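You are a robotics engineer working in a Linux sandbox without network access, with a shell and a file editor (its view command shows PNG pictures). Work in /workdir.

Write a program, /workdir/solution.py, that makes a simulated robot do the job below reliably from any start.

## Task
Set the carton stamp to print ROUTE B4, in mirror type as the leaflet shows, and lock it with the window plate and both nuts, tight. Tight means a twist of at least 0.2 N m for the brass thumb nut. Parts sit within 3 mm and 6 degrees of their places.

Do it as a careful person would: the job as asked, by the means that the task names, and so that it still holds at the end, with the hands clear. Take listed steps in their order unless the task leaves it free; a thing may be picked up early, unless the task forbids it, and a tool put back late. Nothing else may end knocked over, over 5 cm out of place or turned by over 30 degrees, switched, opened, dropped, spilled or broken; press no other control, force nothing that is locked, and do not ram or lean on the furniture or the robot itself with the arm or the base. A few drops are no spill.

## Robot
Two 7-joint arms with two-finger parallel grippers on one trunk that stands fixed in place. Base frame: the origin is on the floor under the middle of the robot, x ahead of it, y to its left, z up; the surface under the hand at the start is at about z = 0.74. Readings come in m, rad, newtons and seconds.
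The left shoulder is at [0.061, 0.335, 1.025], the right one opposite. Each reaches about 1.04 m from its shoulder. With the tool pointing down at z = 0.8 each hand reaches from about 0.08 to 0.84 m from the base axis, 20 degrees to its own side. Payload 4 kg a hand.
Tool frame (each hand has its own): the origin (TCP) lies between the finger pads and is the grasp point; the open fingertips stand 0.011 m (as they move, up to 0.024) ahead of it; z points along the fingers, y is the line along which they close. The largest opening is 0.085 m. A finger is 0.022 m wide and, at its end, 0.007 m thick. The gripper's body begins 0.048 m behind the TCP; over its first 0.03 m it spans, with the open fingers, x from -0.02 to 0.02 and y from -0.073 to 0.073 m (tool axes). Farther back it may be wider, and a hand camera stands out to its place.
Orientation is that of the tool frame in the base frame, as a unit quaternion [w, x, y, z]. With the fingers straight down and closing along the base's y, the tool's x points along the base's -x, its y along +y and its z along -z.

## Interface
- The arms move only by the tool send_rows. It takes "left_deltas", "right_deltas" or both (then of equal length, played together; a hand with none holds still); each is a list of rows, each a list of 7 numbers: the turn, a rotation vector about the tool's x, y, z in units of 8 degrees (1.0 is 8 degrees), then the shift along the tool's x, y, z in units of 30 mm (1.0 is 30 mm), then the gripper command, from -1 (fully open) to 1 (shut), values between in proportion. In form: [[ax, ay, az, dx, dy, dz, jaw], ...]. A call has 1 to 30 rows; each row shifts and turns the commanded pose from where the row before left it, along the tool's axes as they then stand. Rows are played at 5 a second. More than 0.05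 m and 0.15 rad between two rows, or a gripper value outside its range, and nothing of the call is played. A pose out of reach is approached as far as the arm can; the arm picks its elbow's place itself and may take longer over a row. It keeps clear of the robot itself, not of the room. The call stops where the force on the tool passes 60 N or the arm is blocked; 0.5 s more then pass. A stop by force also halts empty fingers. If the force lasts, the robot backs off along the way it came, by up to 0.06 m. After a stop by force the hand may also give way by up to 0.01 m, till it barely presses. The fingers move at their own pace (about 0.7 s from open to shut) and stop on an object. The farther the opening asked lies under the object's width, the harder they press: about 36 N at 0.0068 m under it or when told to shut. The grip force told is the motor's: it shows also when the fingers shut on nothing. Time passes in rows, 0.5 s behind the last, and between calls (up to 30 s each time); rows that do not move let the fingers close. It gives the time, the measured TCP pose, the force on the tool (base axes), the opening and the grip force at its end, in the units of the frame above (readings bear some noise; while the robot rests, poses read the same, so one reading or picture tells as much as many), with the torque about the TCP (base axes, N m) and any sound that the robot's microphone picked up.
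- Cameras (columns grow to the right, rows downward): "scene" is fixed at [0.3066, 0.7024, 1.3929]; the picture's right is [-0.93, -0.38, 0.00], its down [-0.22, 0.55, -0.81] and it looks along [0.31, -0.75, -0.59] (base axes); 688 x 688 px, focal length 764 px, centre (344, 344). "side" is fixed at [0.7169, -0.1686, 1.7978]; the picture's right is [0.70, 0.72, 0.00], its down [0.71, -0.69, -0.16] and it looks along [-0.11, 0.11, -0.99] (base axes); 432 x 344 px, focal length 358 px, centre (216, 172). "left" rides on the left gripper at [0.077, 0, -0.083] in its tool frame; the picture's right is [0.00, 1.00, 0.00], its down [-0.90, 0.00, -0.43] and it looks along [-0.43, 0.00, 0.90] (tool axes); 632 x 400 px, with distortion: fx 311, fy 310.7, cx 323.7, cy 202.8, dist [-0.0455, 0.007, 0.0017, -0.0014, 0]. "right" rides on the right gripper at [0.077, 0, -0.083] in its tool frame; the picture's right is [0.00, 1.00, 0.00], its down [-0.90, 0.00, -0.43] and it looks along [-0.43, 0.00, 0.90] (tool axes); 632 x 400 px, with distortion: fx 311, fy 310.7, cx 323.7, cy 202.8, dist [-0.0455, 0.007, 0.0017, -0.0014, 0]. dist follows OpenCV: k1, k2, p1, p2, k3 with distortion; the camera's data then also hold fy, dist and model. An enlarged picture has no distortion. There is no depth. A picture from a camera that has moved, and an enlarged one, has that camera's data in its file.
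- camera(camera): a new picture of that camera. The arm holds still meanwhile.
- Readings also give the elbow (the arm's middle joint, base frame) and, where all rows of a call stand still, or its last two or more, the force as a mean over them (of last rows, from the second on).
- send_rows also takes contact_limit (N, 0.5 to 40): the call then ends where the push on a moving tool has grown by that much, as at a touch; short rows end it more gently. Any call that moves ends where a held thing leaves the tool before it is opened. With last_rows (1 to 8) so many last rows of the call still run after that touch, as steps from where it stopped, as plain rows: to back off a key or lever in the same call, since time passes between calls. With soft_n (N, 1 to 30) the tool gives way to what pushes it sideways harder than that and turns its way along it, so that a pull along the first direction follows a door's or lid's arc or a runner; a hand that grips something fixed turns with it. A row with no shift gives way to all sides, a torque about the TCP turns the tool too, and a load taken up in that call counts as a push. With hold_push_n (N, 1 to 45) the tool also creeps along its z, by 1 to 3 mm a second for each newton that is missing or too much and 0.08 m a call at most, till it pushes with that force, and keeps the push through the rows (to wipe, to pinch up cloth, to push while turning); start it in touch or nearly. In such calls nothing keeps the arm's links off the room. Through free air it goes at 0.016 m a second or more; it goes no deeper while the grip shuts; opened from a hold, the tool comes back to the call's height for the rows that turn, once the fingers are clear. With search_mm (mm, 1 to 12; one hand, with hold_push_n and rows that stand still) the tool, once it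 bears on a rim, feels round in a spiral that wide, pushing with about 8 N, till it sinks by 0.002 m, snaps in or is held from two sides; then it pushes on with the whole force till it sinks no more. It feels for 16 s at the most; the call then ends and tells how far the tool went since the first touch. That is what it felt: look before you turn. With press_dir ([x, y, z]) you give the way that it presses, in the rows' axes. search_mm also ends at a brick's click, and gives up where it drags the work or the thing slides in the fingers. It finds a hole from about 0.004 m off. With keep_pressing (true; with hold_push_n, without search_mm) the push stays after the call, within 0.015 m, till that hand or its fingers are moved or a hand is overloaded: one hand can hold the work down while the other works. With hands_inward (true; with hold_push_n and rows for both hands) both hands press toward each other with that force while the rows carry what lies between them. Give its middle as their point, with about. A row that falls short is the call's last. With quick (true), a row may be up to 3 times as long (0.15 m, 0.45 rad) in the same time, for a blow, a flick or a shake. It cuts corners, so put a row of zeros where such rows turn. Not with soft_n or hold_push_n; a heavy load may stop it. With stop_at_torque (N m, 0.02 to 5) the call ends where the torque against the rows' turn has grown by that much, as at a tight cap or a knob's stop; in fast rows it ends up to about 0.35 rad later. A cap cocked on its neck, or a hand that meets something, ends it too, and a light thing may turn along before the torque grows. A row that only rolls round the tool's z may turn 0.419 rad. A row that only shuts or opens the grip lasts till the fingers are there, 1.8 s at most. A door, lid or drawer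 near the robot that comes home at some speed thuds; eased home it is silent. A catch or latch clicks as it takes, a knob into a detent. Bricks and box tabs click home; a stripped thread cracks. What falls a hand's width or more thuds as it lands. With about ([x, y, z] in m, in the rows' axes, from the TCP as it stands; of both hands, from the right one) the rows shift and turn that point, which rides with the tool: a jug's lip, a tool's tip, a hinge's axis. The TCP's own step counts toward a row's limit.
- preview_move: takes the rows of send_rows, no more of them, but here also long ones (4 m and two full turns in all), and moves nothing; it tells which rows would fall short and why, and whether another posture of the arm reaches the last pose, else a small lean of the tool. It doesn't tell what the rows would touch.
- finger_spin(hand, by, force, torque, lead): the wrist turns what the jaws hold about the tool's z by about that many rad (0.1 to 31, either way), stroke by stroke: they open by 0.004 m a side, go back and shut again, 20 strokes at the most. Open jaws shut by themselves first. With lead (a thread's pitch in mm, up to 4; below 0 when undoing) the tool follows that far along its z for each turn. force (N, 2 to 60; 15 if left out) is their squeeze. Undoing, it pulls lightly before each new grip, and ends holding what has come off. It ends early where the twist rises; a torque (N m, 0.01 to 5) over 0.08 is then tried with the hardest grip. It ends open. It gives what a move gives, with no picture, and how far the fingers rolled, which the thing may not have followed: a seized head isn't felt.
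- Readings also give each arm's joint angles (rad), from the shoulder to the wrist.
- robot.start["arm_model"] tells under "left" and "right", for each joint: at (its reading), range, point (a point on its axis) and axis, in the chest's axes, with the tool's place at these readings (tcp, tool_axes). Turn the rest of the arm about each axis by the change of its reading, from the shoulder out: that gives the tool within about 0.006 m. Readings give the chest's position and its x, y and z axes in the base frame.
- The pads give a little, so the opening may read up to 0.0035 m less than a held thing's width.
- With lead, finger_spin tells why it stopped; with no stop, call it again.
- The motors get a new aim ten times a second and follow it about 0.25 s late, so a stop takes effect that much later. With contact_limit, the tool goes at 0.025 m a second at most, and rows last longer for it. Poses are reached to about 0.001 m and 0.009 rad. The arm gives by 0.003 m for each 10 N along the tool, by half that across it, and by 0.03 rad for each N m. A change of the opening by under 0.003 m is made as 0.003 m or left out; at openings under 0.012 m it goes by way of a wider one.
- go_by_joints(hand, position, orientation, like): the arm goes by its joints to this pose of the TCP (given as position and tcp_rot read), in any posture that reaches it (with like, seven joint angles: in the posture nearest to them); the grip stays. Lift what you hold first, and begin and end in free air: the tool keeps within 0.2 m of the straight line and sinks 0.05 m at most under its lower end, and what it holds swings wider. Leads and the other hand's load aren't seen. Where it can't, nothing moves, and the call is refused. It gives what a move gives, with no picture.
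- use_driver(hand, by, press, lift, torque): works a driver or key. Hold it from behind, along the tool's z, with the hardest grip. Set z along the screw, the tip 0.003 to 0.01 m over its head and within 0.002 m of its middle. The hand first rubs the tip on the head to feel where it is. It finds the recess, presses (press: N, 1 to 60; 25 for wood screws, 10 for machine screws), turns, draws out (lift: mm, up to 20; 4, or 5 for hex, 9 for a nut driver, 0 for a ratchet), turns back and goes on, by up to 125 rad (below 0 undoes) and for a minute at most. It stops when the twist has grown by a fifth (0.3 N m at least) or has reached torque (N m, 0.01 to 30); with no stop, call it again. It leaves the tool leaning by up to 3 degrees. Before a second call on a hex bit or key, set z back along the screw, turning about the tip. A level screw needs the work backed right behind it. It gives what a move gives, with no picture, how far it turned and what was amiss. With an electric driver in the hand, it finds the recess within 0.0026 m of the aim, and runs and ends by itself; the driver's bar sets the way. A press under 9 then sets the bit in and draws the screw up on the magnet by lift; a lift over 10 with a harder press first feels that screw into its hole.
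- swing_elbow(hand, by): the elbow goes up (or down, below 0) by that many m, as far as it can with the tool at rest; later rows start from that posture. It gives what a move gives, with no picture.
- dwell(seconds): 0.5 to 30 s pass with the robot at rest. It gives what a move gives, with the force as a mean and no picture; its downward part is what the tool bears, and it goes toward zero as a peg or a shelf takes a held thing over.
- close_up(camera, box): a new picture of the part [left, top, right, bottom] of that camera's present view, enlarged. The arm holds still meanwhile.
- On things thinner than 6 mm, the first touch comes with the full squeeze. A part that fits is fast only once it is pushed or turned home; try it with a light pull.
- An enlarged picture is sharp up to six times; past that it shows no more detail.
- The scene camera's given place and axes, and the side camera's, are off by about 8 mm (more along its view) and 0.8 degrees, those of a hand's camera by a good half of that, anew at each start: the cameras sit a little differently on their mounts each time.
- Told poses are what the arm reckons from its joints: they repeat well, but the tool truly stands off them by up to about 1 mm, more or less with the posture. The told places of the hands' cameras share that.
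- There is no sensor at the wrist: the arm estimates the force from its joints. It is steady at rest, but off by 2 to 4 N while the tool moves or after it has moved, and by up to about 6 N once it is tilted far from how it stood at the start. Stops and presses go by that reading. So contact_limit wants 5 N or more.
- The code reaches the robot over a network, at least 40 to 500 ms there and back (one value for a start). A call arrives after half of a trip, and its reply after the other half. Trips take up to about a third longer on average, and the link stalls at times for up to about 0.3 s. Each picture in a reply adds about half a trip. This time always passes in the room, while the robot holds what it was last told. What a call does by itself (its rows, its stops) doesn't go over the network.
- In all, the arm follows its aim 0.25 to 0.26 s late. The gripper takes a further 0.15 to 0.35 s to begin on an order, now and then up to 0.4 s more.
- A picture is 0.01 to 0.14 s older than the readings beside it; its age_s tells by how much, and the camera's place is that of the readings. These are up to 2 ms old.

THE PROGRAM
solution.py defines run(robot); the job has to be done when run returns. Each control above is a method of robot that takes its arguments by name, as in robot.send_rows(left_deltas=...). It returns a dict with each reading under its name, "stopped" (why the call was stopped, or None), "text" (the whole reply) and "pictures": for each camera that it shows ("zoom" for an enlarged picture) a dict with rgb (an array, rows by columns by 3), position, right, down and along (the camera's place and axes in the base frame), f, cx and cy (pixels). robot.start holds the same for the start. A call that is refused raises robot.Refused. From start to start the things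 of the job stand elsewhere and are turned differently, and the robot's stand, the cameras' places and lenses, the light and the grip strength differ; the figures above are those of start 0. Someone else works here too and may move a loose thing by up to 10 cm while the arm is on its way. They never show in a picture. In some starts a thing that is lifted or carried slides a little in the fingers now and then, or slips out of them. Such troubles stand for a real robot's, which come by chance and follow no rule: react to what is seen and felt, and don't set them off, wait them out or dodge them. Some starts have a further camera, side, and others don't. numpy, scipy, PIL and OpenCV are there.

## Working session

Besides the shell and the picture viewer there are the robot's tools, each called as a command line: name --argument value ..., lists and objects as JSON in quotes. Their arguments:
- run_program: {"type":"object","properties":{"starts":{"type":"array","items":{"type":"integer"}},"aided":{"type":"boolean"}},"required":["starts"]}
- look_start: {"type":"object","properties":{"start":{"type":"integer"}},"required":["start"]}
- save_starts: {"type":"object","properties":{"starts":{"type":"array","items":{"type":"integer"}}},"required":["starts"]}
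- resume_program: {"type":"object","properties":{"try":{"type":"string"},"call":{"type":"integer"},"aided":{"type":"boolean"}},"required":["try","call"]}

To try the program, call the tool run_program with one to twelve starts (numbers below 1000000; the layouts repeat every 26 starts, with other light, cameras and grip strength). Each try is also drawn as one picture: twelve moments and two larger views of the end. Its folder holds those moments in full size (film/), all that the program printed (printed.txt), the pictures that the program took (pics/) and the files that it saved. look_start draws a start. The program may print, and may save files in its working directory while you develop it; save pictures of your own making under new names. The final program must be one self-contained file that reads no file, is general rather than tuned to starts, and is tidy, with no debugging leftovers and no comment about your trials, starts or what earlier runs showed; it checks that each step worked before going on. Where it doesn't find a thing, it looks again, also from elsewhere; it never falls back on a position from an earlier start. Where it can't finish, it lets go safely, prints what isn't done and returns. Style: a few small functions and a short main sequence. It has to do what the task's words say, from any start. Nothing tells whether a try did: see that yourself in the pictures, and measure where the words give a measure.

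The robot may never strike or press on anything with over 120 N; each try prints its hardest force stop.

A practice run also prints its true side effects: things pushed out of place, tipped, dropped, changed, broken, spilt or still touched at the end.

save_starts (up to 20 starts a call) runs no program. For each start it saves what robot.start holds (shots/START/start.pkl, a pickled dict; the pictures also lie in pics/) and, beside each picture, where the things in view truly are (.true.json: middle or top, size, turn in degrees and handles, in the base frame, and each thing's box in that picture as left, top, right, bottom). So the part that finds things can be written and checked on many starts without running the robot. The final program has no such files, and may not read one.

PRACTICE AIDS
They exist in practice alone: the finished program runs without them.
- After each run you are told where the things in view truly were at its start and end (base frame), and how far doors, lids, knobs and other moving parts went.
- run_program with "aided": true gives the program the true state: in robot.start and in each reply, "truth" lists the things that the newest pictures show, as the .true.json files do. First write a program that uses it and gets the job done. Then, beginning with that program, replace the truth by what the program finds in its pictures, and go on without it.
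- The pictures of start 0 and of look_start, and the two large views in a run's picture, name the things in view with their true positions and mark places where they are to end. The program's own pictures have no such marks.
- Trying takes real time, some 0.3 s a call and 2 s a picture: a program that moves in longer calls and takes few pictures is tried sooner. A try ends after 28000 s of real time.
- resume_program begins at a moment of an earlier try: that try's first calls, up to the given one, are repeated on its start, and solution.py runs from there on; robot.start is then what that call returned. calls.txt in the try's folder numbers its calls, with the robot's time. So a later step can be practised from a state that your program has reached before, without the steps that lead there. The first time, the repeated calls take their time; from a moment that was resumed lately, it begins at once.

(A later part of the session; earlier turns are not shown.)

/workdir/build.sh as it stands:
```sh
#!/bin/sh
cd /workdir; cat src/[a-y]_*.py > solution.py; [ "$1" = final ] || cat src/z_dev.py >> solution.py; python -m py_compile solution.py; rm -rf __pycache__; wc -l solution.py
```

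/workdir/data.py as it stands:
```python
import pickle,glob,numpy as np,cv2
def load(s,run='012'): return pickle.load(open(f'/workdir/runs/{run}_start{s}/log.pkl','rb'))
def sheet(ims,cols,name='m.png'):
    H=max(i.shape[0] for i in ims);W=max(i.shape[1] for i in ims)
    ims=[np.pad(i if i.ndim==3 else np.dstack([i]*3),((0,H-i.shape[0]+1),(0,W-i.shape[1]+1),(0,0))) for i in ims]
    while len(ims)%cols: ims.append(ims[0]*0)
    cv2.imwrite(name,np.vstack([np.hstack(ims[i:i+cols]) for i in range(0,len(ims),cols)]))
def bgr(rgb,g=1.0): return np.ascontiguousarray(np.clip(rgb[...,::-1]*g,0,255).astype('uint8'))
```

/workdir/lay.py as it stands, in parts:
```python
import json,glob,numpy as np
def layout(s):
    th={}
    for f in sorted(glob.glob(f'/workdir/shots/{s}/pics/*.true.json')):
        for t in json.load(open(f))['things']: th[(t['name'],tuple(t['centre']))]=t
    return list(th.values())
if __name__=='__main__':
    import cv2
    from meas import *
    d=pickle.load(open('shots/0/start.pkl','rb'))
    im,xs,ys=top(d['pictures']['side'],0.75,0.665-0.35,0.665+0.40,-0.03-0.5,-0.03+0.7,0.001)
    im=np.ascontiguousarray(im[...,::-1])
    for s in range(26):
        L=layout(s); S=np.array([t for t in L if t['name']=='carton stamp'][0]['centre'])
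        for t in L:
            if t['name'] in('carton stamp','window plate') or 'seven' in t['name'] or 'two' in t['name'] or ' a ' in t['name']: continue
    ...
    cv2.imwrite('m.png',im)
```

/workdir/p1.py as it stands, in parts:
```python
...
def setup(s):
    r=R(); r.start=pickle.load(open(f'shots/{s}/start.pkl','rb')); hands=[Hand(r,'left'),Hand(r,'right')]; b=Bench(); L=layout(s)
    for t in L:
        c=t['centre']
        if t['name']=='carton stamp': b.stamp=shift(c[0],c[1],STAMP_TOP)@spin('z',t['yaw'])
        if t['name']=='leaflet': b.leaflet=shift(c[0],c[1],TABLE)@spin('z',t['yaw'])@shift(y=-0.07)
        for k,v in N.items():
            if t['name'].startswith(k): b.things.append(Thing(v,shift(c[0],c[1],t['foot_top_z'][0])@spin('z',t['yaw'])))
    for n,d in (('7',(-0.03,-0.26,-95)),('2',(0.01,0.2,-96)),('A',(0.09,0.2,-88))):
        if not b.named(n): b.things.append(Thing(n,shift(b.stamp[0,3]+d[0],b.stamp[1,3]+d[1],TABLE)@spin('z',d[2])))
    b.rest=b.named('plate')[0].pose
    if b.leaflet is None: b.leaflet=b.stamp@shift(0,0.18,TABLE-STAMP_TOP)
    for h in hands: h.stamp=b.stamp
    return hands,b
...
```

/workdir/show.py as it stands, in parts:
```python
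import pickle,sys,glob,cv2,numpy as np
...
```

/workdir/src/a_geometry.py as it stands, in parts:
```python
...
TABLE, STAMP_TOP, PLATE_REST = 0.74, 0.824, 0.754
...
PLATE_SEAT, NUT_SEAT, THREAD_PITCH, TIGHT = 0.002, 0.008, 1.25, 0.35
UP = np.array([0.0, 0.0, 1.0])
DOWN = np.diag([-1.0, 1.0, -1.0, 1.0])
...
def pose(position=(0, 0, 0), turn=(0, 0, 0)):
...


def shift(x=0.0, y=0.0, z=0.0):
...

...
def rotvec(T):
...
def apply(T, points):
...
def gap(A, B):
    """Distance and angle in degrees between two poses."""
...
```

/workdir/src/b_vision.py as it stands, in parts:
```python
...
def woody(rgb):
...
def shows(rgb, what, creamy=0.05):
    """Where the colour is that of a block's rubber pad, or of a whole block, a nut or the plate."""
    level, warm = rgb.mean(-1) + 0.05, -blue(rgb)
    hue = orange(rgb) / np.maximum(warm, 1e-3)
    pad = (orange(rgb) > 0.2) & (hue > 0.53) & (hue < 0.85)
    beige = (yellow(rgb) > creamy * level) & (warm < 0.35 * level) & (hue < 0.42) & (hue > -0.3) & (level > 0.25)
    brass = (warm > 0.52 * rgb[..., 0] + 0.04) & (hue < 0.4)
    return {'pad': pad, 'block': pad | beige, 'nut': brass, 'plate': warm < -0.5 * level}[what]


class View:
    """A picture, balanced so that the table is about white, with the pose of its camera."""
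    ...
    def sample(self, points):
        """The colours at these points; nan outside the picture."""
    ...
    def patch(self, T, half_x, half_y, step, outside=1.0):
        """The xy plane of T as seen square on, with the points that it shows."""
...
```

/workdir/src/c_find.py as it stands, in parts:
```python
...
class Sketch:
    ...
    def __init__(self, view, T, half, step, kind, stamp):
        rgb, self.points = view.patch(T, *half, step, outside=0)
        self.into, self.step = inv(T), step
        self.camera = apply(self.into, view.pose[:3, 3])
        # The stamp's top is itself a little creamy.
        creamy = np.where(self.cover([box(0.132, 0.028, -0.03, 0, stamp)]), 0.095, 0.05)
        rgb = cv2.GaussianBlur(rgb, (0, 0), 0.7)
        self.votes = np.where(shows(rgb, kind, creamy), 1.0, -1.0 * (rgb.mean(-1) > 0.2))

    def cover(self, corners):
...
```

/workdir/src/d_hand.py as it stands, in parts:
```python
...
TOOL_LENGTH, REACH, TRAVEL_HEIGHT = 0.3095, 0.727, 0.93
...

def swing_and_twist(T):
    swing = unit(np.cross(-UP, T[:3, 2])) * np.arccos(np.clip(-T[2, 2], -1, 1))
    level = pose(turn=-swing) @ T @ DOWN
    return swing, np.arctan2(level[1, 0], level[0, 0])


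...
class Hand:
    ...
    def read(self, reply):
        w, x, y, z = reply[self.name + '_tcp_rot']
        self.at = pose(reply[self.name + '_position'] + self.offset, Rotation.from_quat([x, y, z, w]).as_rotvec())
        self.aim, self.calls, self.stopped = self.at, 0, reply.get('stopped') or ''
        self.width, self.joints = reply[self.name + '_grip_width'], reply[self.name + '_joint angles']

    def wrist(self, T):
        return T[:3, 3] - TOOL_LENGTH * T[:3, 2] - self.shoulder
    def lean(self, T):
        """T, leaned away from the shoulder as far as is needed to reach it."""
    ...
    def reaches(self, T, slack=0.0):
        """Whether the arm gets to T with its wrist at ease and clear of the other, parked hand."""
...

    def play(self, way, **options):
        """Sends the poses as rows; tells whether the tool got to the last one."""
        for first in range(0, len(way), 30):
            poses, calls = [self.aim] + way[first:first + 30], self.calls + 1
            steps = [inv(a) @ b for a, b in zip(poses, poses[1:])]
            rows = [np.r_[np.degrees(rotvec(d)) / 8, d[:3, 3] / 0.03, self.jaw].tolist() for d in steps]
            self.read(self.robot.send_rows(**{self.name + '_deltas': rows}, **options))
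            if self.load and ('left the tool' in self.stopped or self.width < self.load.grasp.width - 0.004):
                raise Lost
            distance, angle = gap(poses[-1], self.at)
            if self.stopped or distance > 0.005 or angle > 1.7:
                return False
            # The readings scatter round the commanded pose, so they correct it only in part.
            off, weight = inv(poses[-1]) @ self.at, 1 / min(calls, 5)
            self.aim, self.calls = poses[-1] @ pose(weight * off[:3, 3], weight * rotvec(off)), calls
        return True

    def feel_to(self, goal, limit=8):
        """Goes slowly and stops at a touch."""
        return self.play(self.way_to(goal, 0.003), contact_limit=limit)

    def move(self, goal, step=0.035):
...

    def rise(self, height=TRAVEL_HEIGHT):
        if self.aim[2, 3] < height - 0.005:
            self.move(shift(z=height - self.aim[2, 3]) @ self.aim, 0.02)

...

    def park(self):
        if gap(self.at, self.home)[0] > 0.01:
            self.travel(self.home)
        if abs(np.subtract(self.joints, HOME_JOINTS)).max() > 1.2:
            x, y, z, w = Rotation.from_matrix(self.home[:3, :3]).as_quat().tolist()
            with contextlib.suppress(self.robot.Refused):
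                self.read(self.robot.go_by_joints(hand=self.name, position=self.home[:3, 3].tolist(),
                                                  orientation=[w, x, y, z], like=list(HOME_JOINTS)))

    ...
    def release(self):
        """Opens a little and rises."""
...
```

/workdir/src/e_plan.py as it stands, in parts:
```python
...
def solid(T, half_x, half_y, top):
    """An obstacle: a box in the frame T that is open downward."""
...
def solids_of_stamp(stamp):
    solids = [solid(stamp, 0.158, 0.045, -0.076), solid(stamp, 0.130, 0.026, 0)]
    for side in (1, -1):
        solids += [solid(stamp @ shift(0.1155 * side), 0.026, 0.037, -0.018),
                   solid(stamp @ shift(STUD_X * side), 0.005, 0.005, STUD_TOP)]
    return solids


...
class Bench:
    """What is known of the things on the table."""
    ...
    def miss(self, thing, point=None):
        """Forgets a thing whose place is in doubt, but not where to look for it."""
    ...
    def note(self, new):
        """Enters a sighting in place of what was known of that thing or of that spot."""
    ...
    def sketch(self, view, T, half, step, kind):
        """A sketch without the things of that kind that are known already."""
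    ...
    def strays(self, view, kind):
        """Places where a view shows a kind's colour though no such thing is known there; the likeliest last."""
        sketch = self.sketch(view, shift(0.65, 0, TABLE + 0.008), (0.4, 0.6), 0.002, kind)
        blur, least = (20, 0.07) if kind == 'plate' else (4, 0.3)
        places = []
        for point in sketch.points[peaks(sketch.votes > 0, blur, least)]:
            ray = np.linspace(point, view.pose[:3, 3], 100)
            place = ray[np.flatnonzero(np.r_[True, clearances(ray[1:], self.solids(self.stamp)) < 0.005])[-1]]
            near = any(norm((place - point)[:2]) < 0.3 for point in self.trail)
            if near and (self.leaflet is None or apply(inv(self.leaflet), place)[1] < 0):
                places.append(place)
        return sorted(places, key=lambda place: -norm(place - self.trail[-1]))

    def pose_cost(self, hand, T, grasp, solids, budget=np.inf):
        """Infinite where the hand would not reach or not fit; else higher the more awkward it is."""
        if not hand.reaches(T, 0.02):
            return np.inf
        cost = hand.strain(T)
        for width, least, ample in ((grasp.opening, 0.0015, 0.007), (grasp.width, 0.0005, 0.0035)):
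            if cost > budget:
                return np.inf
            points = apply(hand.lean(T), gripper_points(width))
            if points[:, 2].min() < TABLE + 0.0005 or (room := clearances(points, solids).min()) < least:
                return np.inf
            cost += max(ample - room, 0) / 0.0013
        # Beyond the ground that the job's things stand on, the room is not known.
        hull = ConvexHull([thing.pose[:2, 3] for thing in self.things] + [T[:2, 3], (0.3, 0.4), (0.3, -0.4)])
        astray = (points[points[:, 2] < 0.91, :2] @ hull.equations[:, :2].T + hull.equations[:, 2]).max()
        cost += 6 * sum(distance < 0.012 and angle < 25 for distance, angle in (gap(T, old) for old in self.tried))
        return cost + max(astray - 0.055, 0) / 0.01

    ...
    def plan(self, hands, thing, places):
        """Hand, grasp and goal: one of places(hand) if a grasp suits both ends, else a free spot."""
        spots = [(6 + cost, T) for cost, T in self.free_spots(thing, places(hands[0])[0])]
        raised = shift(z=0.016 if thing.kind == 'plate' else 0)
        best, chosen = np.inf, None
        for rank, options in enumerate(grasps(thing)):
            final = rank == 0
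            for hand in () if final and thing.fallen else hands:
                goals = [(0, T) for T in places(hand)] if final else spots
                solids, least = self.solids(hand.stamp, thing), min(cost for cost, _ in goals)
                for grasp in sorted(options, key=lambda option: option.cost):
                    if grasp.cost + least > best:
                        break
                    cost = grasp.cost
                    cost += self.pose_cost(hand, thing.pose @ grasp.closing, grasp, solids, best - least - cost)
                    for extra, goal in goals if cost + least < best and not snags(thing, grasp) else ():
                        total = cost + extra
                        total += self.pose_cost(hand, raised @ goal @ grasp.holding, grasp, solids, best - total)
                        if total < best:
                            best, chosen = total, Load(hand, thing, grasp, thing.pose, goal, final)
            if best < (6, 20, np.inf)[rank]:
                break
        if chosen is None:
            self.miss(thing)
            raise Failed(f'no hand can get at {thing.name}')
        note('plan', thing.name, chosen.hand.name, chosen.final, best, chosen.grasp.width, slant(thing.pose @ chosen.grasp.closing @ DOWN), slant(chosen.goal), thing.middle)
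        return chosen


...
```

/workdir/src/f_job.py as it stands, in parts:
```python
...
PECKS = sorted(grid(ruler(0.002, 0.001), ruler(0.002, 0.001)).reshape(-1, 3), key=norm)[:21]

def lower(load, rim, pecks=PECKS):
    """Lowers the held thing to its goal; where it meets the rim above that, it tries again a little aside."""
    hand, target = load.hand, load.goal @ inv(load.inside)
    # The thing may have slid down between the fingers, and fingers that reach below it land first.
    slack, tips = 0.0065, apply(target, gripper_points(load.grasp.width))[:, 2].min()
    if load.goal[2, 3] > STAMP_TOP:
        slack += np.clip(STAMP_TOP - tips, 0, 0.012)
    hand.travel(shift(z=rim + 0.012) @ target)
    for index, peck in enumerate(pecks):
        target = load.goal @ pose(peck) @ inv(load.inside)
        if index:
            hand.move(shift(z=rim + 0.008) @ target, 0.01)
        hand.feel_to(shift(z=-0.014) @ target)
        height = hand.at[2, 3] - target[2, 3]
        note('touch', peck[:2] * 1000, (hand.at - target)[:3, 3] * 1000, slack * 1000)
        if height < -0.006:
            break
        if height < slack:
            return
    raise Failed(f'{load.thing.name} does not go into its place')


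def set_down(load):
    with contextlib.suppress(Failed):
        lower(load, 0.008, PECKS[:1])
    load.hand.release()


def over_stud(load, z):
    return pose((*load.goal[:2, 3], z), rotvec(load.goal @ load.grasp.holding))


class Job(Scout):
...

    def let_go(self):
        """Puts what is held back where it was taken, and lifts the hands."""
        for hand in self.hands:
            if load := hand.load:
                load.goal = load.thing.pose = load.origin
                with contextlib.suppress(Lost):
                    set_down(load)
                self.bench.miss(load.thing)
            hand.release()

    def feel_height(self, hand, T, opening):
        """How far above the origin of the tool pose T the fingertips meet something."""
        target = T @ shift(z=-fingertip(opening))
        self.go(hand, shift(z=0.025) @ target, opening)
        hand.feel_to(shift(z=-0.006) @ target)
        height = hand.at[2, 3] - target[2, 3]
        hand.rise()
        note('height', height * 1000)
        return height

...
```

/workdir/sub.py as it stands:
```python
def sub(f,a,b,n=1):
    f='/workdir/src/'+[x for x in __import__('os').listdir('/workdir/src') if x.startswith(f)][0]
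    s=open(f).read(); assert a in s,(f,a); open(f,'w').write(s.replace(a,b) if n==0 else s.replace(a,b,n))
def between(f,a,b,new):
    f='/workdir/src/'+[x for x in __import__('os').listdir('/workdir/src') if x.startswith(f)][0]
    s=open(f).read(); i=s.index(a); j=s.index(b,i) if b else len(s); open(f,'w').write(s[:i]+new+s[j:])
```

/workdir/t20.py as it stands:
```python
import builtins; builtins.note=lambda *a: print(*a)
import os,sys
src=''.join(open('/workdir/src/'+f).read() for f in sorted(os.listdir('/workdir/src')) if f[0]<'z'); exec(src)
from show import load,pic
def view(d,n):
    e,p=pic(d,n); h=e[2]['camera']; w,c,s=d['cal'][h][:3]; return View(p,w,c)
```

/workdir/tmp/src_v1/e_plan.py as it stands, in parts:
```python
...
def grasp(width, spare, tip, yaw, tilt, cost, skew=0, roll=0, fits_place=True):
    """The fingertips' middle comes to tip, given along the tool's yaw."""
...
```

View /workdir/m.png

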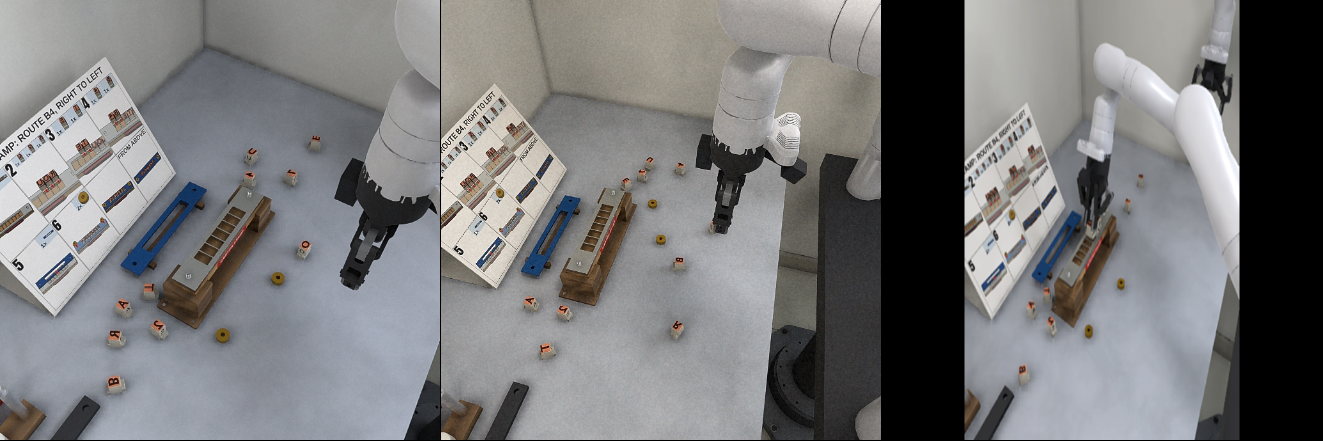

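```bash
cd /workdir; cat > t31.py <<'E'
from t20 import *
import pickle
from data import sheet
from lay import layout
ims=[]
for s in (20,1,3,7):
    st=pickle.load(open(f'shots/{s}/start.pkl','rb')); p=st['pictures']['scene']; v=View(p,255.0,np.eye(4))
    c=[t['centre'] for t in layout(s) if t['name']=='carton stamp'][0]
    rgb,pts=v.patch(shift(c[0],c[1]-0.2,TABLE),0.5,0.6,0.003,0); x=np.ascontiguousarray(np.clip(rgb[...,::-1]*400,0,255).astype(np.uint8))
    for dx in (-0.3,-0.35): i=int(round((dx+0.5)/0.003)); x[i,::6]=(0,0,255)
    for dy in (-0.55,-0.6): j=int(round((dy+0.8)/0.003)); x[::6,j]=(0,0,255)
    ims.append(x)
d=load('021_start53'); b=Bench(); b.stamp=d['cal']['left'][2]
for n in (75,109):
    v=view(d,n); s=b.sketch(v,shift(0.65,0,TABLE+0.008),(0.4,0.6),0.002,'block'); rgb=np.nan_to_num(v.sample(s.points))
    x=np.clip(rgb[...,::-1]*170,0,255).astype(np.uint8); x[s.votes>0]=(255,0,255); ims.append(cv2.resize(x,(401,268)))
sheet(ims,3)
E
python t31.py
```

```text
(no output)
```

View /workdir/m.png

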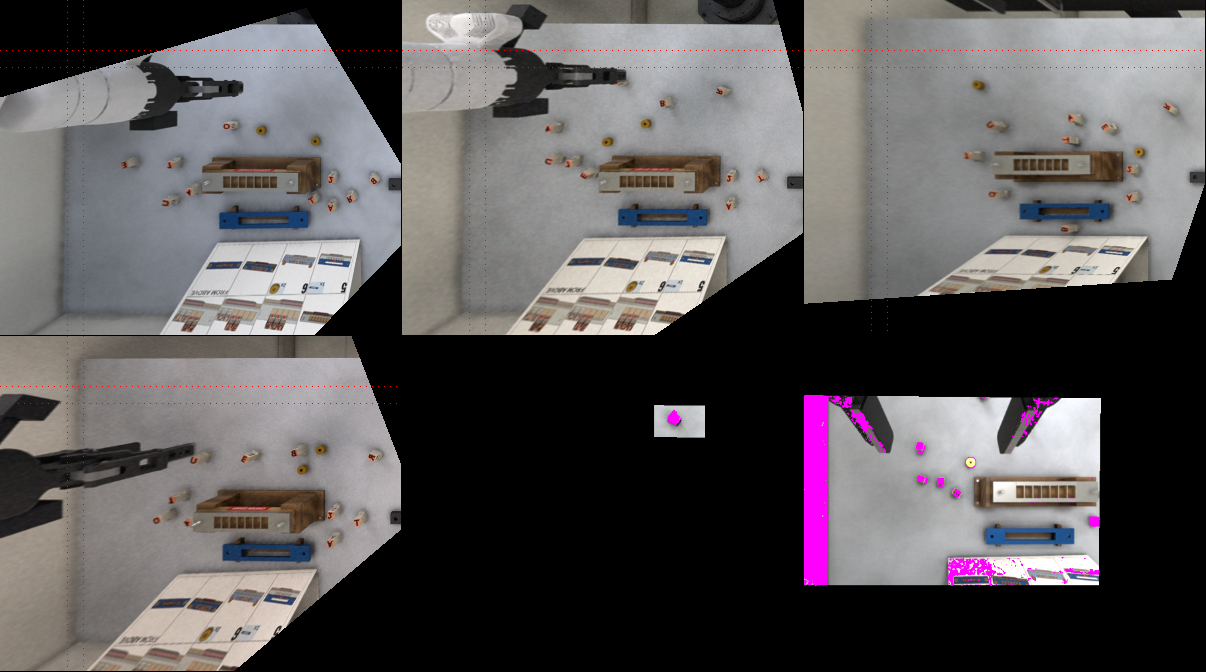

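```bash
cd /workdir; cat > t32.py <<'E'
from t20 import *
import glob
builtins.note=lambda *a:0
for r in sorted(glob.glob('runs/02[1]*')+glob.glob('runs/019*')):
    d=load(r[5:]); out=''
    for cam in('left','right'):
        c=[e for e in d['log'] if e[0]=='close_up' and e[2]['camera']==cam and e[2]['box']==[0,0,632,400] and e[3][cam+'_grip_width']>0.08 and e[3][cam+'_position'][2]>1.03]
        v=view(d,c[1][1]); H,W=v.rgb.shape[:2]; m=shows(v.rgb,'block'); lv=v.rgb.mean(-1)
        dark=cv2.erode((lv<0.5).astype(np.uint8),np.ones((9,9))).astype(bool); dark[:H*6//10]=False
        f=lv[m&dark]; B=[]
        for t in c[1][3]['truth']:
            if 'block' in t['name']:
                p=apply(inv(v.pose),np.array(t['centre'])); u=(p[:2]/p[2]*v.f+v.centre).astype(int); k=int(0.018/p[2]*v.f)
                if k<u[0]<W-k and k<u[1]<H*0.6: w=np.s_[u[1]-k:u[1]+k,u[0]-k:u[0]+k]; B+=list(lv[w][m[w]])
        out+=' | fingers n%d %s blocks %s'%(len(f),np.percentile(f,(50,95)).round(2) if len(f) else '',np.percentile(B,(5,20,50)).round(2) if B else '')
    print(r[5:],out)
E
python t32.py
```

```text
Traceback (most recent call last):
  File "/workdir/t32.py", line 7, in <module>
    c=[e for e in d['log'] if e[0]=='close_up' and e[2]['camera']==cam and e[2]['box']==[0,0,632,400] and e[3][cam+'_grip_width']>0.08 and e[3][cam+'_position'][2]>1.03]
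                                                                                                          ~~~~^^^^^^^^^^^^^^^^^^^
KeyError: 'left_grip_width'
```

```bash
cd /workdir; sed -i "s/ and e\[3\]\[cam+'_grip_width'\]>0.08 and e\[3\]\[cam+'_position'\]\[2\]>1.03//" t32.py; python t32.py
```

```text
019_start10  | fingers n2850 [0.25 0.3 ] blocks [0.31 0.52 0.66] | fingers n5107 [0.23 0.26] blocks [0.38 0.44 0.56]
019_start14  | fingers n2365 [0.27 0.31] blocks [0.41 0.54 0.71] | fingers n4078 [0.23 0.28] blocks [0.46 0.55 0.81]
019_start15  | fingers n2087 [0.26 0.31] blocks [0.35 0.58 0.77] | fingers n3968 [0.25 0.29] blocks [0.37 0.52 0.75]
019_start17  | fingers n4586 [0.27 0.32] blocks [0.32 0.6  0.83] | fingers n3184 [0.22 0.26] blocks [0.34 0.52 0.69]
021_start46  | fingers n3681 [0.28 0.32] blocks [0.46 0.63 0.8 ] | fingers n5102 [0.23 0.28] blocks [0.4  0.51 0.67]
021_start47  | fingers n3884 [0.28 0.35] blocks [0.39 0.64 0.81] | fingers n2778 [0.22 0.25] blocks [0.38 0.55 0.69]
021_start48  | fingers n1133 [0.28 0.31] blocks [0.41 0.59 0.75] | fingers n2295 [0.23 0.27] blocks [0.41 0.52 0.73]
021_start49  | fingers n4930 [0.28 0.34] blocks [0.36 0.61 0.76] | fingers n5615 [0.26 0.3 ] blocks [0.37 0.57 0.75]
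021_start50  | fingers n2939 [0.29 0.33] blocks [0.38 0.57 0.76] | fingers n3663 [0.23 0.27] blocks [0.39 0.57 0.73]
021_start51  | fingers n1507 [0.31 0.36] blocks [0.4  0.63 0.84] | fingers n3814 [0.26 0.29] blocks [0.45 0.69 0.87]
021_start53  | fingers n3227 [0.27 0.33] blocks [0.45 0.67 0.83] | fingers n788 [0.3  0.33] blocks [0.44 0.6  0.88]
021_start55  | fingers n3613 [0.29 0.36] blocks [0.36 0.62 0.85] | fingers n4757 [0.24 0.28] blocks [0.32 0.53 0.69]
021_start56  | fingers n2055 [0.24 0.27] blocks [0.39 0.59 0.76] | fingers n986 [0.22 0.25] blocks [0.38 0.5  0.76]
021_start57  | fingers n4862 [0.25 0.3 ] blocks [0.34 0.57 0.7 ] | fingers n3901 [0.24 0.28] blocks 
```

```bash
cd /workdir; python t25.py 017_start6 017_start8 017_start9 > a.txt 2>&1; python - <<'E'
from sub import *
sub('b','(hue > -0.3) & (level > 0.25)','(hue > -0.3) & (level > 0.4)')
sub('c','''        self.votes = np.where(shows(rgb, kind, creamy), 1.0, -1.0 * (rgb.mean(-1) > 0.2))
''','''        # Dark grey may be a finger or deep shade, which tell nothing.
        telling = rgb.mean(-1) > np.where(woody(rgb), 0.2, 0.35)
        self.votes = np.where(shows(rgb, kind, creamy), 1.0, -1.0 * telling)
''')
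sub('a','''UP = np.array(''','''WALL, TABLE_EDGE = 0.60, 0.44  # So far to the right of the stamp, and in front of it.
UP = np.array(''')
sub('e','''    solids = [solid(stamp, 0.158, 0.045, -0.076), solid(stamp, 0.130, 0.026, 0)]
''','''    """The stamp in its cradle, and the wall beside it."""
    solids = [solid(stamp, 0.158, 0.045, -0.076), solid(stamp, 0.130, 0.026, 0),
              solid(stamp @ shift(WALL + 0.97), 1, 1, 1)]
''')
sub('e','''            near = any(norm((place - point)[:2]) < 0.3 for point in self.trail)
            if near and (self.leaflet is None or apply(inv(self.leaflet), place)[1] < 0):
''','''            near = any(norm((place - point)[:2]) < 0.35 for point in self.trail)
            x, y, _ = apply(inv(self.stamp), place)
            hidden = self.leaflet is not None and apply(inv(self.leaflet), place)[1] > 0
            if near and x < WALL - 0.05 and y > -TABLE_EDGE and not hidden:
''')
sub('e','''        if not hand.reaches(T, 0.02):
            return np.inf
''','''        if not hand.reaches(T, 0.02) or not hand.reaches(hand.lean(raised(T)), 0.02):
            return np.inf
''')
sub('e',"        raised = shift(z=0.016","        drop = shift(z=0.016")
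sub('e',"raised @ goal @ grasp.holding","drop @ goal @ grasp.holding")
sub('d','''def swing_and_twist(T):''','''def raised(T):
    return shift(z=max(TRAVEL_HEIGHT - T[2, 3], 0)) @ T


def swing_and_twist(T):''')
sub('d','''        self.width, self.joints = reply[self.name + '_grip_width'], reply[self.name + '_joint angles']
''','''        self.width, self.joints = reply[self.name + '_grip_width'], reply[self.name + '_joint angles']
        self.elbow = reply[self.name + '_elbow']
''')
between('d','    def play(self','    def feel_to(','''    def mind_wall(self):
        """Raises an elbow that has swung out toward the wall."""
        wall = -0.48 if self.stamp is None else self.stamp[1, 3] - WALL
        if self.elbow[1] < wall + 0.115 and self.at[2, 3] > TRAVEL_HEIGHT - 0.06:
            with contextlib.suppress(self.robot.Refused):
                note('tuck', self.elbow)
                self.read(self.robot.swing_elbow(hand=self.name, by=0.15))
                note('tucked', self.elbow)

    def play(self, way, **options):
        """Sends the poses as rows; tells whether the tool got to the last one."""
        batch = 30 if options or self.side > 0 else 10
        for first in range(0, len(way), batch):
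            self.mind_wall()
            poses, calls = [self.aim] + way[first:first + batch], self.calls + 1
            steps = [inv(a) @ b for a, b in zip(poses, poses[1:])]
            rows = [np.r_[np.degrees(rotvec(d)) / 8, d[:3, 3] / 0.03, self.jaw].tolist() for d in steps]
            self.read(self.robot.send_rows(**{self.name + '_deltas': rows}, **options))
            if self.load and ('left the tool' in self.stopped or self.width < self.load.grasp.width - 0.004):
                raise Lost
            distance, angle = gap(poses[-1], self.at)
            if self.stopped or distance > 0.005 or angle > 1.7:
                return False
            # The readings scatter round the commanded pose, so they correct it only in part.
            off, weight = inv(poses[-1]) @ self.at, 1 / min(calls, 5)
            self.aim, self.calls = poses[-1] @ pose(weight * off[:3, 3], weight * rotvec(off)), calls
        return True

''')
between('d','    def rise(','    def park(','''    def rise(self):
        if self.aim[2, 3] < TRAVEL_HEIGHT - 0.005:
            self.move(raised(self.aim), 0.02)

    def travel(self, goal):
        """Up, across and down, unless the goal is at hand."""
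        distance, angle = gap(self.at, goal)
        if distance > 0.01 or angle > 5:
            self.rise()
            self.move(raised(goal))
        if goal[2, 3] < TRAVEL_HEIGHT:
            self.move(goal, 0.02)

''')
between('f','def set_down(','def over_stud(','''def set_down(load):
    hand, target = load.hand, load.goal @ inv(load.inside)
    hand.travel(shift(z=0.02) @ target)
    hand.feel_to(shift(z=-0.01) @ target)
    hand.release()


''')
between('f','    def let_go(','    def feel_height(','''    def let_go(self):
        """Puts what is held back where it was taken, or else straight down, and lifts the hands."""
        for hand in self.hands:
            if load := hand.load:
                load.goal = load.thing.pose = load.origin
                self.bench.miss(load.thing)
                with contextlib.suppress(Lost):
                    try:
                        set_down(load)
                    except Failed:
                        hand.feel_to(shift(z=TABLE - hand.at[2, 3]) @ hand.at)
                self.bench.trail.append(hand.at[:3, 3])
            hand.release()

''')
sub('f','def lower(load, rim, pecks=PECKS):','def lower(load, rim, pecks=PECKS):')
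E
python t25.py 017_start6 017_start8 017_start9 > b.txt 2>&1; paste -d'\n' a.txt b.txt | cut -c1-110
```

```text
017_start6 89 ratio 0.28 free 129 contrast 0.33 slant 129 None None 6s
017_start6 89 ratio 0.32 free 118 contrast 0.31 slant 118 None None 5s
017_start6 96 ratio 0.99 free 97 contrast 1.59 slant 90 [0.3 0.4 0. ] 90 6s
017_start6 96 ratio 0.99 free 95 contrast 1.61 slant 90 [0.2 0.4 0. ] 90 5s
017_start6 123 ratio 0.99 free 94 contrast 1.58 slant 90 [-0.3  0.4  0. ] 90 6s
017_start6 123 ratio 0.99 free 94 contrast 1.61 slant 90 [-0.3  0.4  0. ] 90 5s
017_start6 147 ratio 0.99 free 95 contrast 1.57 slant 90 [0.5 0.2 0. ] 90 6s
017_start6 147 ratio 0.99 free 97 contrast 1.60 slant 90 [0.5 0.2 0. ] 90 5s
017_start6 172 ratio 0.99 free 96 contrast 1.59 slant 90 [0.1 0.2 0. ] 90 6s
017_start6 172 ratio 0.99 free 97 contrast 1.61 slant 90 [0.2 0.  0. ] 90 5s
017_start6 197 ratio 0.99 free 97 contrast 1.58 slant 90 [0.1 0.7 0. ] 90 6s
017_start6 197 ratio 0.99 free 93 contrast 1.60 slant 90 [0.1 1.  0. ] 90 6s
017_start6 224 ratio 0.99 free 98 contrast 1.53 slant 90 [0.1 0.7 0. ] 90 6s
017_start6 224 ratio 0.99 free 95 contrast 1.55 slant 90 [0.1 0.6 0. ] 90 6s
017_start6 254 ratio 0.00 free 92 contrast 0.67 slant 92 None None 5s
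017_start6 254 ratio 0.00 free 0 contrast 0.18 slant 0 None None 6s
017_start6 261 ratio 0.99 free 93 contrast 1.54 slant 90 [0.  0.8 0. ] 90 5s
017_start6 261 ratio 0.99 free 93 contrast 1.57 slant 90 [0.  0.9 0. ] 90 6s
017_start6 294 ratio 0.99 free 87 contrast 1.59 slant 90 [-0.1  1.1  0. ] 90 5s
017_start6 294 ratio 1.00 free 89 contrast 1.59 slant 90 [-0.2  1.   0. ] 90 6s
017_start6 391 ratio 0.88 free 87 contrast 1.58 slant 87 [-0.2  0.6  0.3] 84 5s
017_start6 391 ratio 0.88 free 85 contrast 1.55 slant 85 [-0.1  0.7 -0. ] 84 6s
017_start6 409 ratio 0.88 free 84 contrast 1.58 slant 84 [-0.1  0.6  0.2] 84 5s
017_start6 409 ratio 0.88 free 82 contrast 1.57 slant 82 [-0.7  0.8  0.3] 84 6s
017_start6 427 ratio 0.87 free 85 contrast 1.58 slant 85 [-0.5  0.7  0. ] 84 6s
017_start6 427 ratio 0.87 free 83 contrast 1.59 slant 83 [-0.4  0.7  0.2] 84 6s
017_start6 443 ratio 0.87 free 85 contrast 1.58 slant 85 [-0.3  0.5 -0.2] 84 6s
017_start6 443 ratio 0.88 free 83 contrast 1.59 slant 83 [-0.5  0.8  0.3] 84 6s
017_start8 78 ratio 1.00 free 92 contrast 1.60 slant 90 [ 1.4 -0.3  0. ] 90 6s
017_start8 78 ratio 1.00 free 89 contrast 1.62 slant 90 [ 1.4 -0.2  0. ] 90 6s
017_start8 163 ratio 1.00 free 86 contrast 1.58 slant 90 [0.9 0.  0. ] 90 6s
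017_start8 163 ratio 1.00 free 89 contrast 1.58 slant 90 [0.8 0.1 0. ] 90 6s
017_start8 243 ratio 1.00 free 90 contrast 1.57 slant 90 [ 0.5 -0.5  0. ] 90 6s
017_start8 243 ratio 1.00 free 90 contrast 1.61 slant 90 [ 0.4 -0.5  0. ] 90 6s
017_start8 260 ratio 1.00 free 90 contrast 1.58 slant 90 [ 0.7 -0.7  0. ] 90 6s
017_start8 260 ratio 0.99 free 90 contrast 1.62 slant 90 [ 0.5 -0.4  0. ] 90 6s
017_start8 277 ratio 1.00 free 90 contrast 1.58 slant 90 [ 0.5 -0.5  0. ] 90 6s
017_start8 277 ratio 0.99 free 89 contrast 1.62 slant 90 [ 0.5 -0.6  0. ] 90 6s
017_start8 296 ratio 1.00 free 90 contrast 1.56 slant 90 [ 0.4 -0.4  0. ] 90 6s
017_start8 296 ratio 0.99 free 89 contrast 1.60 slant 90 [ 0.3 -0.3  0. ] 90 6s
017_start8 322 ratio 0.99 free 91 contrast 1.60 slant 90 [ 2.4 -1.2  0. ] 90 6s
017_start8 322 ratio 0.99 free 92 contrast 1.60 slant 90 [ 2.4 -1.2  0. ] 90 6s
017_start8 347 ratio 0.99 free 83 contrast 1.60 slant 90 [ 1.2 -0.7  0. ] 90 6s
017_start8 347 ratio 0.99 free 87 contrast 1.61 slant 90 [ 1.2 -1.   0. ] 90 6s
017_start8 465 ratio -0.08 free 120 contrast 1.24 slant 60 [-1.  -1.1  0.9] 49 5s
017_start8 465 ratio 0.07 free 124 contrast 1.57 slant 56 [ 0.  -1.9 -3.6] 49 6s
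017_start8 476 ratio -0.09 free 119 contrast 1.18 slant 61 [-1.4 -2.3  2.6] 49 5s
017_start8 476 ratio 0.06 free 123 contrast 1.50 slant 57 [-0.3 -2.6 -2.8] 49 5s
017_start8 486 ratio -0.11 free 60 contrast 1.26 slant 60 [-0.5 -2.3  1. ] 49 5s
017_start8 486 ratio 0.04 free 123 contrast 1.46 slant 57 [-0.8 -4.3 -1.3] 49 6s
017_start8 496 ratio -0.32 free 60 contrast 1.41 slant 60 [ 4.2  1.9 -3.4] 49 5s
017_start8 496 ratio -0.30 free 61 contrast 1.48 slant 61 [ 3.4  1.6 -2.4] 49 6s
017_start9 105 ratio 1.00 free 90 contrast 1.61 slant 90 [-0.5 -0.   0. ] 90 5s
017_start9 105 ratio 1.00 free 90 contrast 1.61 slant 90 [-0.6 -0.   0. ] 90 6s
017_start9 202 ratio 0.99 free 90 contrast 1.57 slant 90 [1.1 0.6 0. ] 90 5s
017_start9 202 ratio 0.99 free 90 contrast 1.59 slant 90 [1.  0.6 0. ] 90 6s
017_start9 230 ratio 0.99 free 87 contrast 1.62 slant 90 [0.4 0.8 0. ] 90 5s
017_start9 230 ratio 1.00 free 88 contrast 1.62 slant 90 [0.4 0.9 0. ] 90 6s
```

```bash
cd /workdir; ./build.sh; echo "
DROP = dict(U=1,E=1,nut=1)" >> solution.py
```

```text
1443 solution.py
```

run_program --starts '[53,37,72]' --aided true

```text
start 53: the program ran to its end; ended at 1839 s after 642 calls; force stops 0; side effects: none; picture: runs/022_start53/film.png
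truly, at the start (base frame, m): letter r block middle [0.475, 0.241, 0.758], turned -18.0 degrees; letter o block middle [0.447, -0.06, 0.758], turned 121.0 degrees; letter u block middle [0.678, -0.246, 0.758], turned -18.0 degrees; letter t block middle [0.724, 0.359, 0.758], turned -56.0 degrees; letter e block middle [0.719, -0.144, 0.758], turned -32.0 degrees; letter b block middle [0.51, 0.077, 0.758], turned -80.0 degrees; figure four block middle [0.586, -0.249, 0.758], turned 73.0 degrees; window plate middle [0.845, 0.07, 0.757], turned -90.0 degrees; brass thumb nut middle [0.574, 0.011, 0.746], turned -83.0 degrees; brass thumb nut middle [0.628, -0.102, 0.746], turned 81.0 degrees; figure seven block middle [0.685, -0.19, 0.758], turned -95.0 degrees
truly, at the end (base frame, m): letter r block middle [0.714, 0.007, 0.832], turned -91.0 degrees; letter o block middle [0.715, 0.028, 0.832], turned -90.0 degrees; letter u block middle [0.715, 0.049, 0.832], turned -90.0 degrees; letter t block middle [0.715, 0.07, 0.832], turned -90.0 degrees; letter e block middle [0.715, 0.091, 0.832], turned -90.0 degrees; letter b block middle [0.715, 0.112, 0.832], turned -90.0 degrees; figure four block middle [0.715, 0.133, 0.832], turned -90.0 degrees; window plate middle [0.714, 0.07, 0.829], turned -90.0 degrees; brass thumb nut middle [0.714, -0.042, 0.838], turned -53.0 degrees; brass thumb nut middle [0.715, 0.182, 0.838], turned -14.0 degrees; black thumb nut middle [0.625, 0.582, 0.746], turned 90.0 degrees; figure two block middle [0.725, 0.27, 0.758], turned -96.0 degrees; black thumb nut middle [0.625, 0.64, 0.746], turned 90.0 degrees; black thumb nut middle [0.683, 0.582, 0.746], turned 90.0 degrees; figure seven block middle [0.685, -0.19, 0.758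], turned -95.0 degrees; black thumb nut middle [0.683, 0.64, 0.746], turned 90.0 degrees
The stamp is set to ROUTE B4 and locked.

start 37: the program ran to its end; ended at 1278 s after 404 calls; force stops 0; side effects: none; picture: runs/022_start37/film.png
truly, at the start (base frame, m): letter r block middle [0.456, 0.191, 0.758], turned -15.0 degrees; letter o block middle [0.664, -0.092, 0.758], turned -72.0 degrees; letter u block middle [0.439, 0.084, 0.758], turned -19.0 degrees; letter t block middle [0.732, 0.199, 0.758], turned -171.0 degrees; letter e block middle [0.879, -0.168, 0.758], turned 31.0 degrees; letter b block middle [0.676, 0.377, 0.758], turned -131.0 degrees; figure four block middle [0.545, 0.165, 0.758], turned -121.0 degrees; window plate middle [0.8, 0.115, 0.757], turned -90.0 degrees; brass thumb nut middle [0.578, 0.048, 0.746], turned 5.0 degrees; brass thumb nut middle [0.581, 0.275, 0.746], turned -66.0 degrees; figure seven block middle [0.635, -0.14, 0.758], turned -95.0 degrees; carton stamp middle [0.665, 0.12, 0.795], turned -90.0 degrees
truly, at the end (base frame, m): letter r block middle [0.664, 0.056, 0.832], turned -90.0 degrees; letter o block middle [0.664, 0.077, 0.832], turned -90.0 degrees; letter u block middle [0.664, 0.099, 0.832], turned -90.0 degrees; letter t block middle [0.665, 0.119, 0.832], turned -90.0 degrees; letter e block middle [0.665, 0.141, 0.832], turned -90.0 degrees; letter b block middle [0.665, 0.162, 0.832], turned -89.0 degrees; figure four block middle [0.665, 0.183, 0.832], turned -90.0 degrees; window plate middle [0.664, 0.119, 0.829], turned -90.0 degrees; brass thumb nut middle [0.665, 0.232, 0.838], turned 64.0 degrees; brass thumb nut middle [0.664, 0.008, 0.838],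 turned -50.0 degrees; figure two block middle [0.675, 0.32, 0.758], turned -96.0 degrees; black thumb nut middle [0.575, 0.632, 0.746], turned 90.0 degrees; black thumb nut middle [0.633, 0.632, 0.746], turned 90.0 degrees; figure seven block middle [0.635, -0.14, 0.758], turned -95.0 degrees; carton stamp middle [0.665, 0.12, 0.795], turned -90.0 degrees; letter a block middle [0.755, 0.32, 0.758], turned -88.0 degrees
The stamp is set to ROUTE B4 and locked.

start 72: the program ran to its end; ended at 1758 s after 607 calls; force stops 0; side effects: none; picture: runs/022_start72/film.png
truly, at the start (base frame, m): letter r block middle [0.729, 0.376, 0.758], turned -62.0 degrees; letter o block middle [0.524, 0.021, 0.758], turned 176.0 degrees; letter u block middle [0.743, -0.151, 0.758], turned 171.0 degrees; letter t block middle [0.734, 0.266, 0.758], turned 122.0 degrees; letter e block middle [0.635, -0.271, 0.758], turned 107.0 degrees; letter b block middle [0.678, 0.442, 0.758], turned 137.0 degrees; figure four block middle [0.713, -0.085, 0.758], turned -83.0 degrees; window plate middle [0.798, 0.12, 0.757], turned -89.0 degrees; brass thumb nut middle [0.54, 0.106, 0.746], turned -23.0 degrees; brass thumb nut middle [0.571, 0.266, 0.746], turned -160.0 degrees; carton stamp middle [0.665, 0.12, 0.795], turned -90.0 degrees; figure two block middle [0.675, 0.32, 0.758], turned -96.0 degrees; figure seven block middle [0.635, -0.14, 0.758], turned -95.0 degrees; letter a block middle [0.755, 0.32, 0.758], turned -88.0 degrees
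truly, at the end (base frame, m): letter r block middle [0.664, 0.056, 0.832], turned -91.0 degrees; letter o block middle [0.665, 0.078, 0.832], turned -90.0 degrees; letter u block middle [0.665, 0.098, 0.832], turned -90.0 degrees; letter t block middle [0.664, 0.119, 0.832], turned -90.0 degrees; letter e block middle [0.665, 0.14, 0.832], turned -90.0 degrees; letter b block middle [0.665, 0.162, 0.832], turned -90.0 degrees; figure four block middle [0.665, 0.183, 0.832], turned -89.0 degrees; window plate middle [0.665, 0.119, 0.829], turned -91.0 degrees; brass thumb nut middle [0.665, 0.232, 0.838], turned -136.0 degrees; brass thumb nut middle [0.664, 0.008, 0.838], turned 179.0 degrees; figure two block middle [0.675, 0.32, 0.758], turned -96.0 degrees; black thumb nut middle [0.575, 0.632, 0.746], turned 90.0 degrees; black thumb nut middle [0.633, 0.632, 0.746], turned 90.0 degrees; figure seven block middle [0.634, -0.139, 0.758], turned -95.0 degrees; carton stamp middle [0.665, 0.12, 0.795], turned -90.0 degrees; letter a block middle [0.755, 0.32, 0.758], turned -88.0 degrees
The stamp is set to ROUTE B4 and locked.
```

```bash
cd /workdir; for s in 53 37 72; do echo == $s; grep -E "LOST|FAILED|gone|STOP|no longer|CRASH|tuck|False|fallen" runs/022_start$s/dev.txt | grep -v "held thing left" | cut -c1-110 | head -48; done; python - <<'E'
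from show import *
import glob
for r in sorted(glob.glob('runs/022*')):
    d=load(r[5:]); R=np.array([e[3]['right_elbow'] for e in d['log'] if e[0]!='note' and 'right_elbow' in e[3]]); print(r,R[:,1].min())
E
```

```text
== 53
#1 t3 tuck (0.1321 -0.3659 1.438)
#2 t4 tucked (0.1321 -0.3659 1.438)
#38 t53 tuck (0.1419 -0.376 1.435)
#39 t54 tucked (0.1419 -0.376 1.435)
#106 t169 plan U right False 7.426 0.02 12 0 [ 0.678 -0.251  0.758]
#138 t233 LOST U [0.627 0.02  0.93 ]
#151 t259 fallen block 0 [0.59  0.035 0.782] 11.56
#158 t283 fallen block 0 [ 0.542 -0.138  0.758] 0
#172 t317 fallen block 1.55 [ 0.777 -0.278  0.754] 104
#172 t317 plan block left False 24.4 0.036 49.51 90 [ 0.777 -0.278  0.754]
#201 t401 fallen block 1.593 [0.503 0.159 0.749] 90
#201 t401 plan block left False 12.25 0.02 48 0 [0.503 0.159 0.749]
#271 t561 LOST E [ 0.709 -0.14   0.93 ]
#288 t596 fallen block 1.542 [ 0.829 -0.093  0.749] 90
#288 t596 plan block right False 20.18 0.02 36 0 [ 0.829 -0.093  0.749]
#341 t712 LOST B [0.509 0.082 0.922]
#353 t739 fallen block 1.542 [0.456 0.063 0.754] 104
#353 t739 plan block left False 14.91 0.018 42 0 [0.456 0.063 0.754]
#364 t787 LOST B [ 0.49  -0.021  0.847]
#367 t794 tuck (0.141 -0.4349 1.424)
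#368 t796 tucked (0.141 -0.413 1.429)
#382 t831 fallen block 1.568 [0.591 0.166 0.749] 90
#382 t831 plan block left False 12.13 0.02 42 0 [0.591 0.166 0.749]
#391 t865 LOST B [0.572 0.163 0.929]
#403 t891 fallen block 1.595 [0.514 0.235 0.749] 90
#403 t891 plan block left False 14.74 0.02 48 0 [0.514 0.235 0.749]
#442 t985 plan 4 right False 6.626 0.02 6 0 [ 0.585 -0.254  0.758]
#511 t1120 LOST nut [ 0.629 -0.102  0.93 ]
== 37
#36 t60 tuck (0.1429 -0.367 1.436)
#37 t61 tucked (0.1429 -0.3662 1.436)
#115 t206 LOST U [0.434 0.086 0.93 ]
#127 t233 fallen block 1.458 [0.442 0.083 0.758] 0
#164 t323 plan E right False 10.6 0.02 24 0 [ 0.879 -0.169  0.758]
#195 t393 LOST E [ 0.514 -0.041  0.931]
#288 t578 LOST nut [0.579 0.047 0.931]
== 72
#35 t53 tuck (0.1429 -0.37 1.435)
#36 t54 tucked (0.1439 -0.3699 1.435)
#117 t195 LOST U [0.682 0.038 0.93 ]
#130 t222 fallen block 0 [0.646 0.019 0.81 ] 82.58
#137 t247 fallen block 1.501 [ 0.732 -0.069  0.754] 104
#137 t247 plan block right False 38.16 0.018 0 104 [ 0.732 -0.069  0.754]
#164 t340 fallen block 1.582 [0.467 0.032 0.754] 104
#164 t340 plan block right False 14.5 0.018 48 0 [0.467 0.032 0.754]
#176 t389 tuck (0.41 -0.382 1.252)
#177 t390 tucked (0.4021 -0.332 1.27)
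#207 t453 plan T left False 7.347 0.018 0 0 [0.733 0.269 0.758]
#254 t543 LOST E [ 0.64  -0.197  0.93 ]
#268 t576 fallen block 1.251 [ 0.633 -0.149  0.754] 104
#268 t576 plan block right False 30.63 0.018 48 0 [ 0.633 -0.149  0.754]
#383 t821 LOST nut [0.666 0.007 0.929]
#440 t1158 plan nut right False 6.018 0.0255 0 0 [ 0.375 -0.164  0.746]
#447 t1171 no longer fits True
#447 t1171 plan nut right False 6.129 0.0255 6 0 [ 0.375 -0.168  0.746]
#534 t1564 fallen block 1.597 [ 0.637 -0.077  0.749] 90
#534 t1564 plan block right False 18.56 0.02 6 90 [ 0.637 -0.077  0.749]
#561 t1638 fallen block 1.626 [0.507 0.031 0.749] 90
#561 t1638 plan block left False 12.18 0.02 48 0 [0.507 0.031 0.749]
runs/022_start37 -0.367
runs/022_start53 -0.4349
runs/022_start72 -0.382
```

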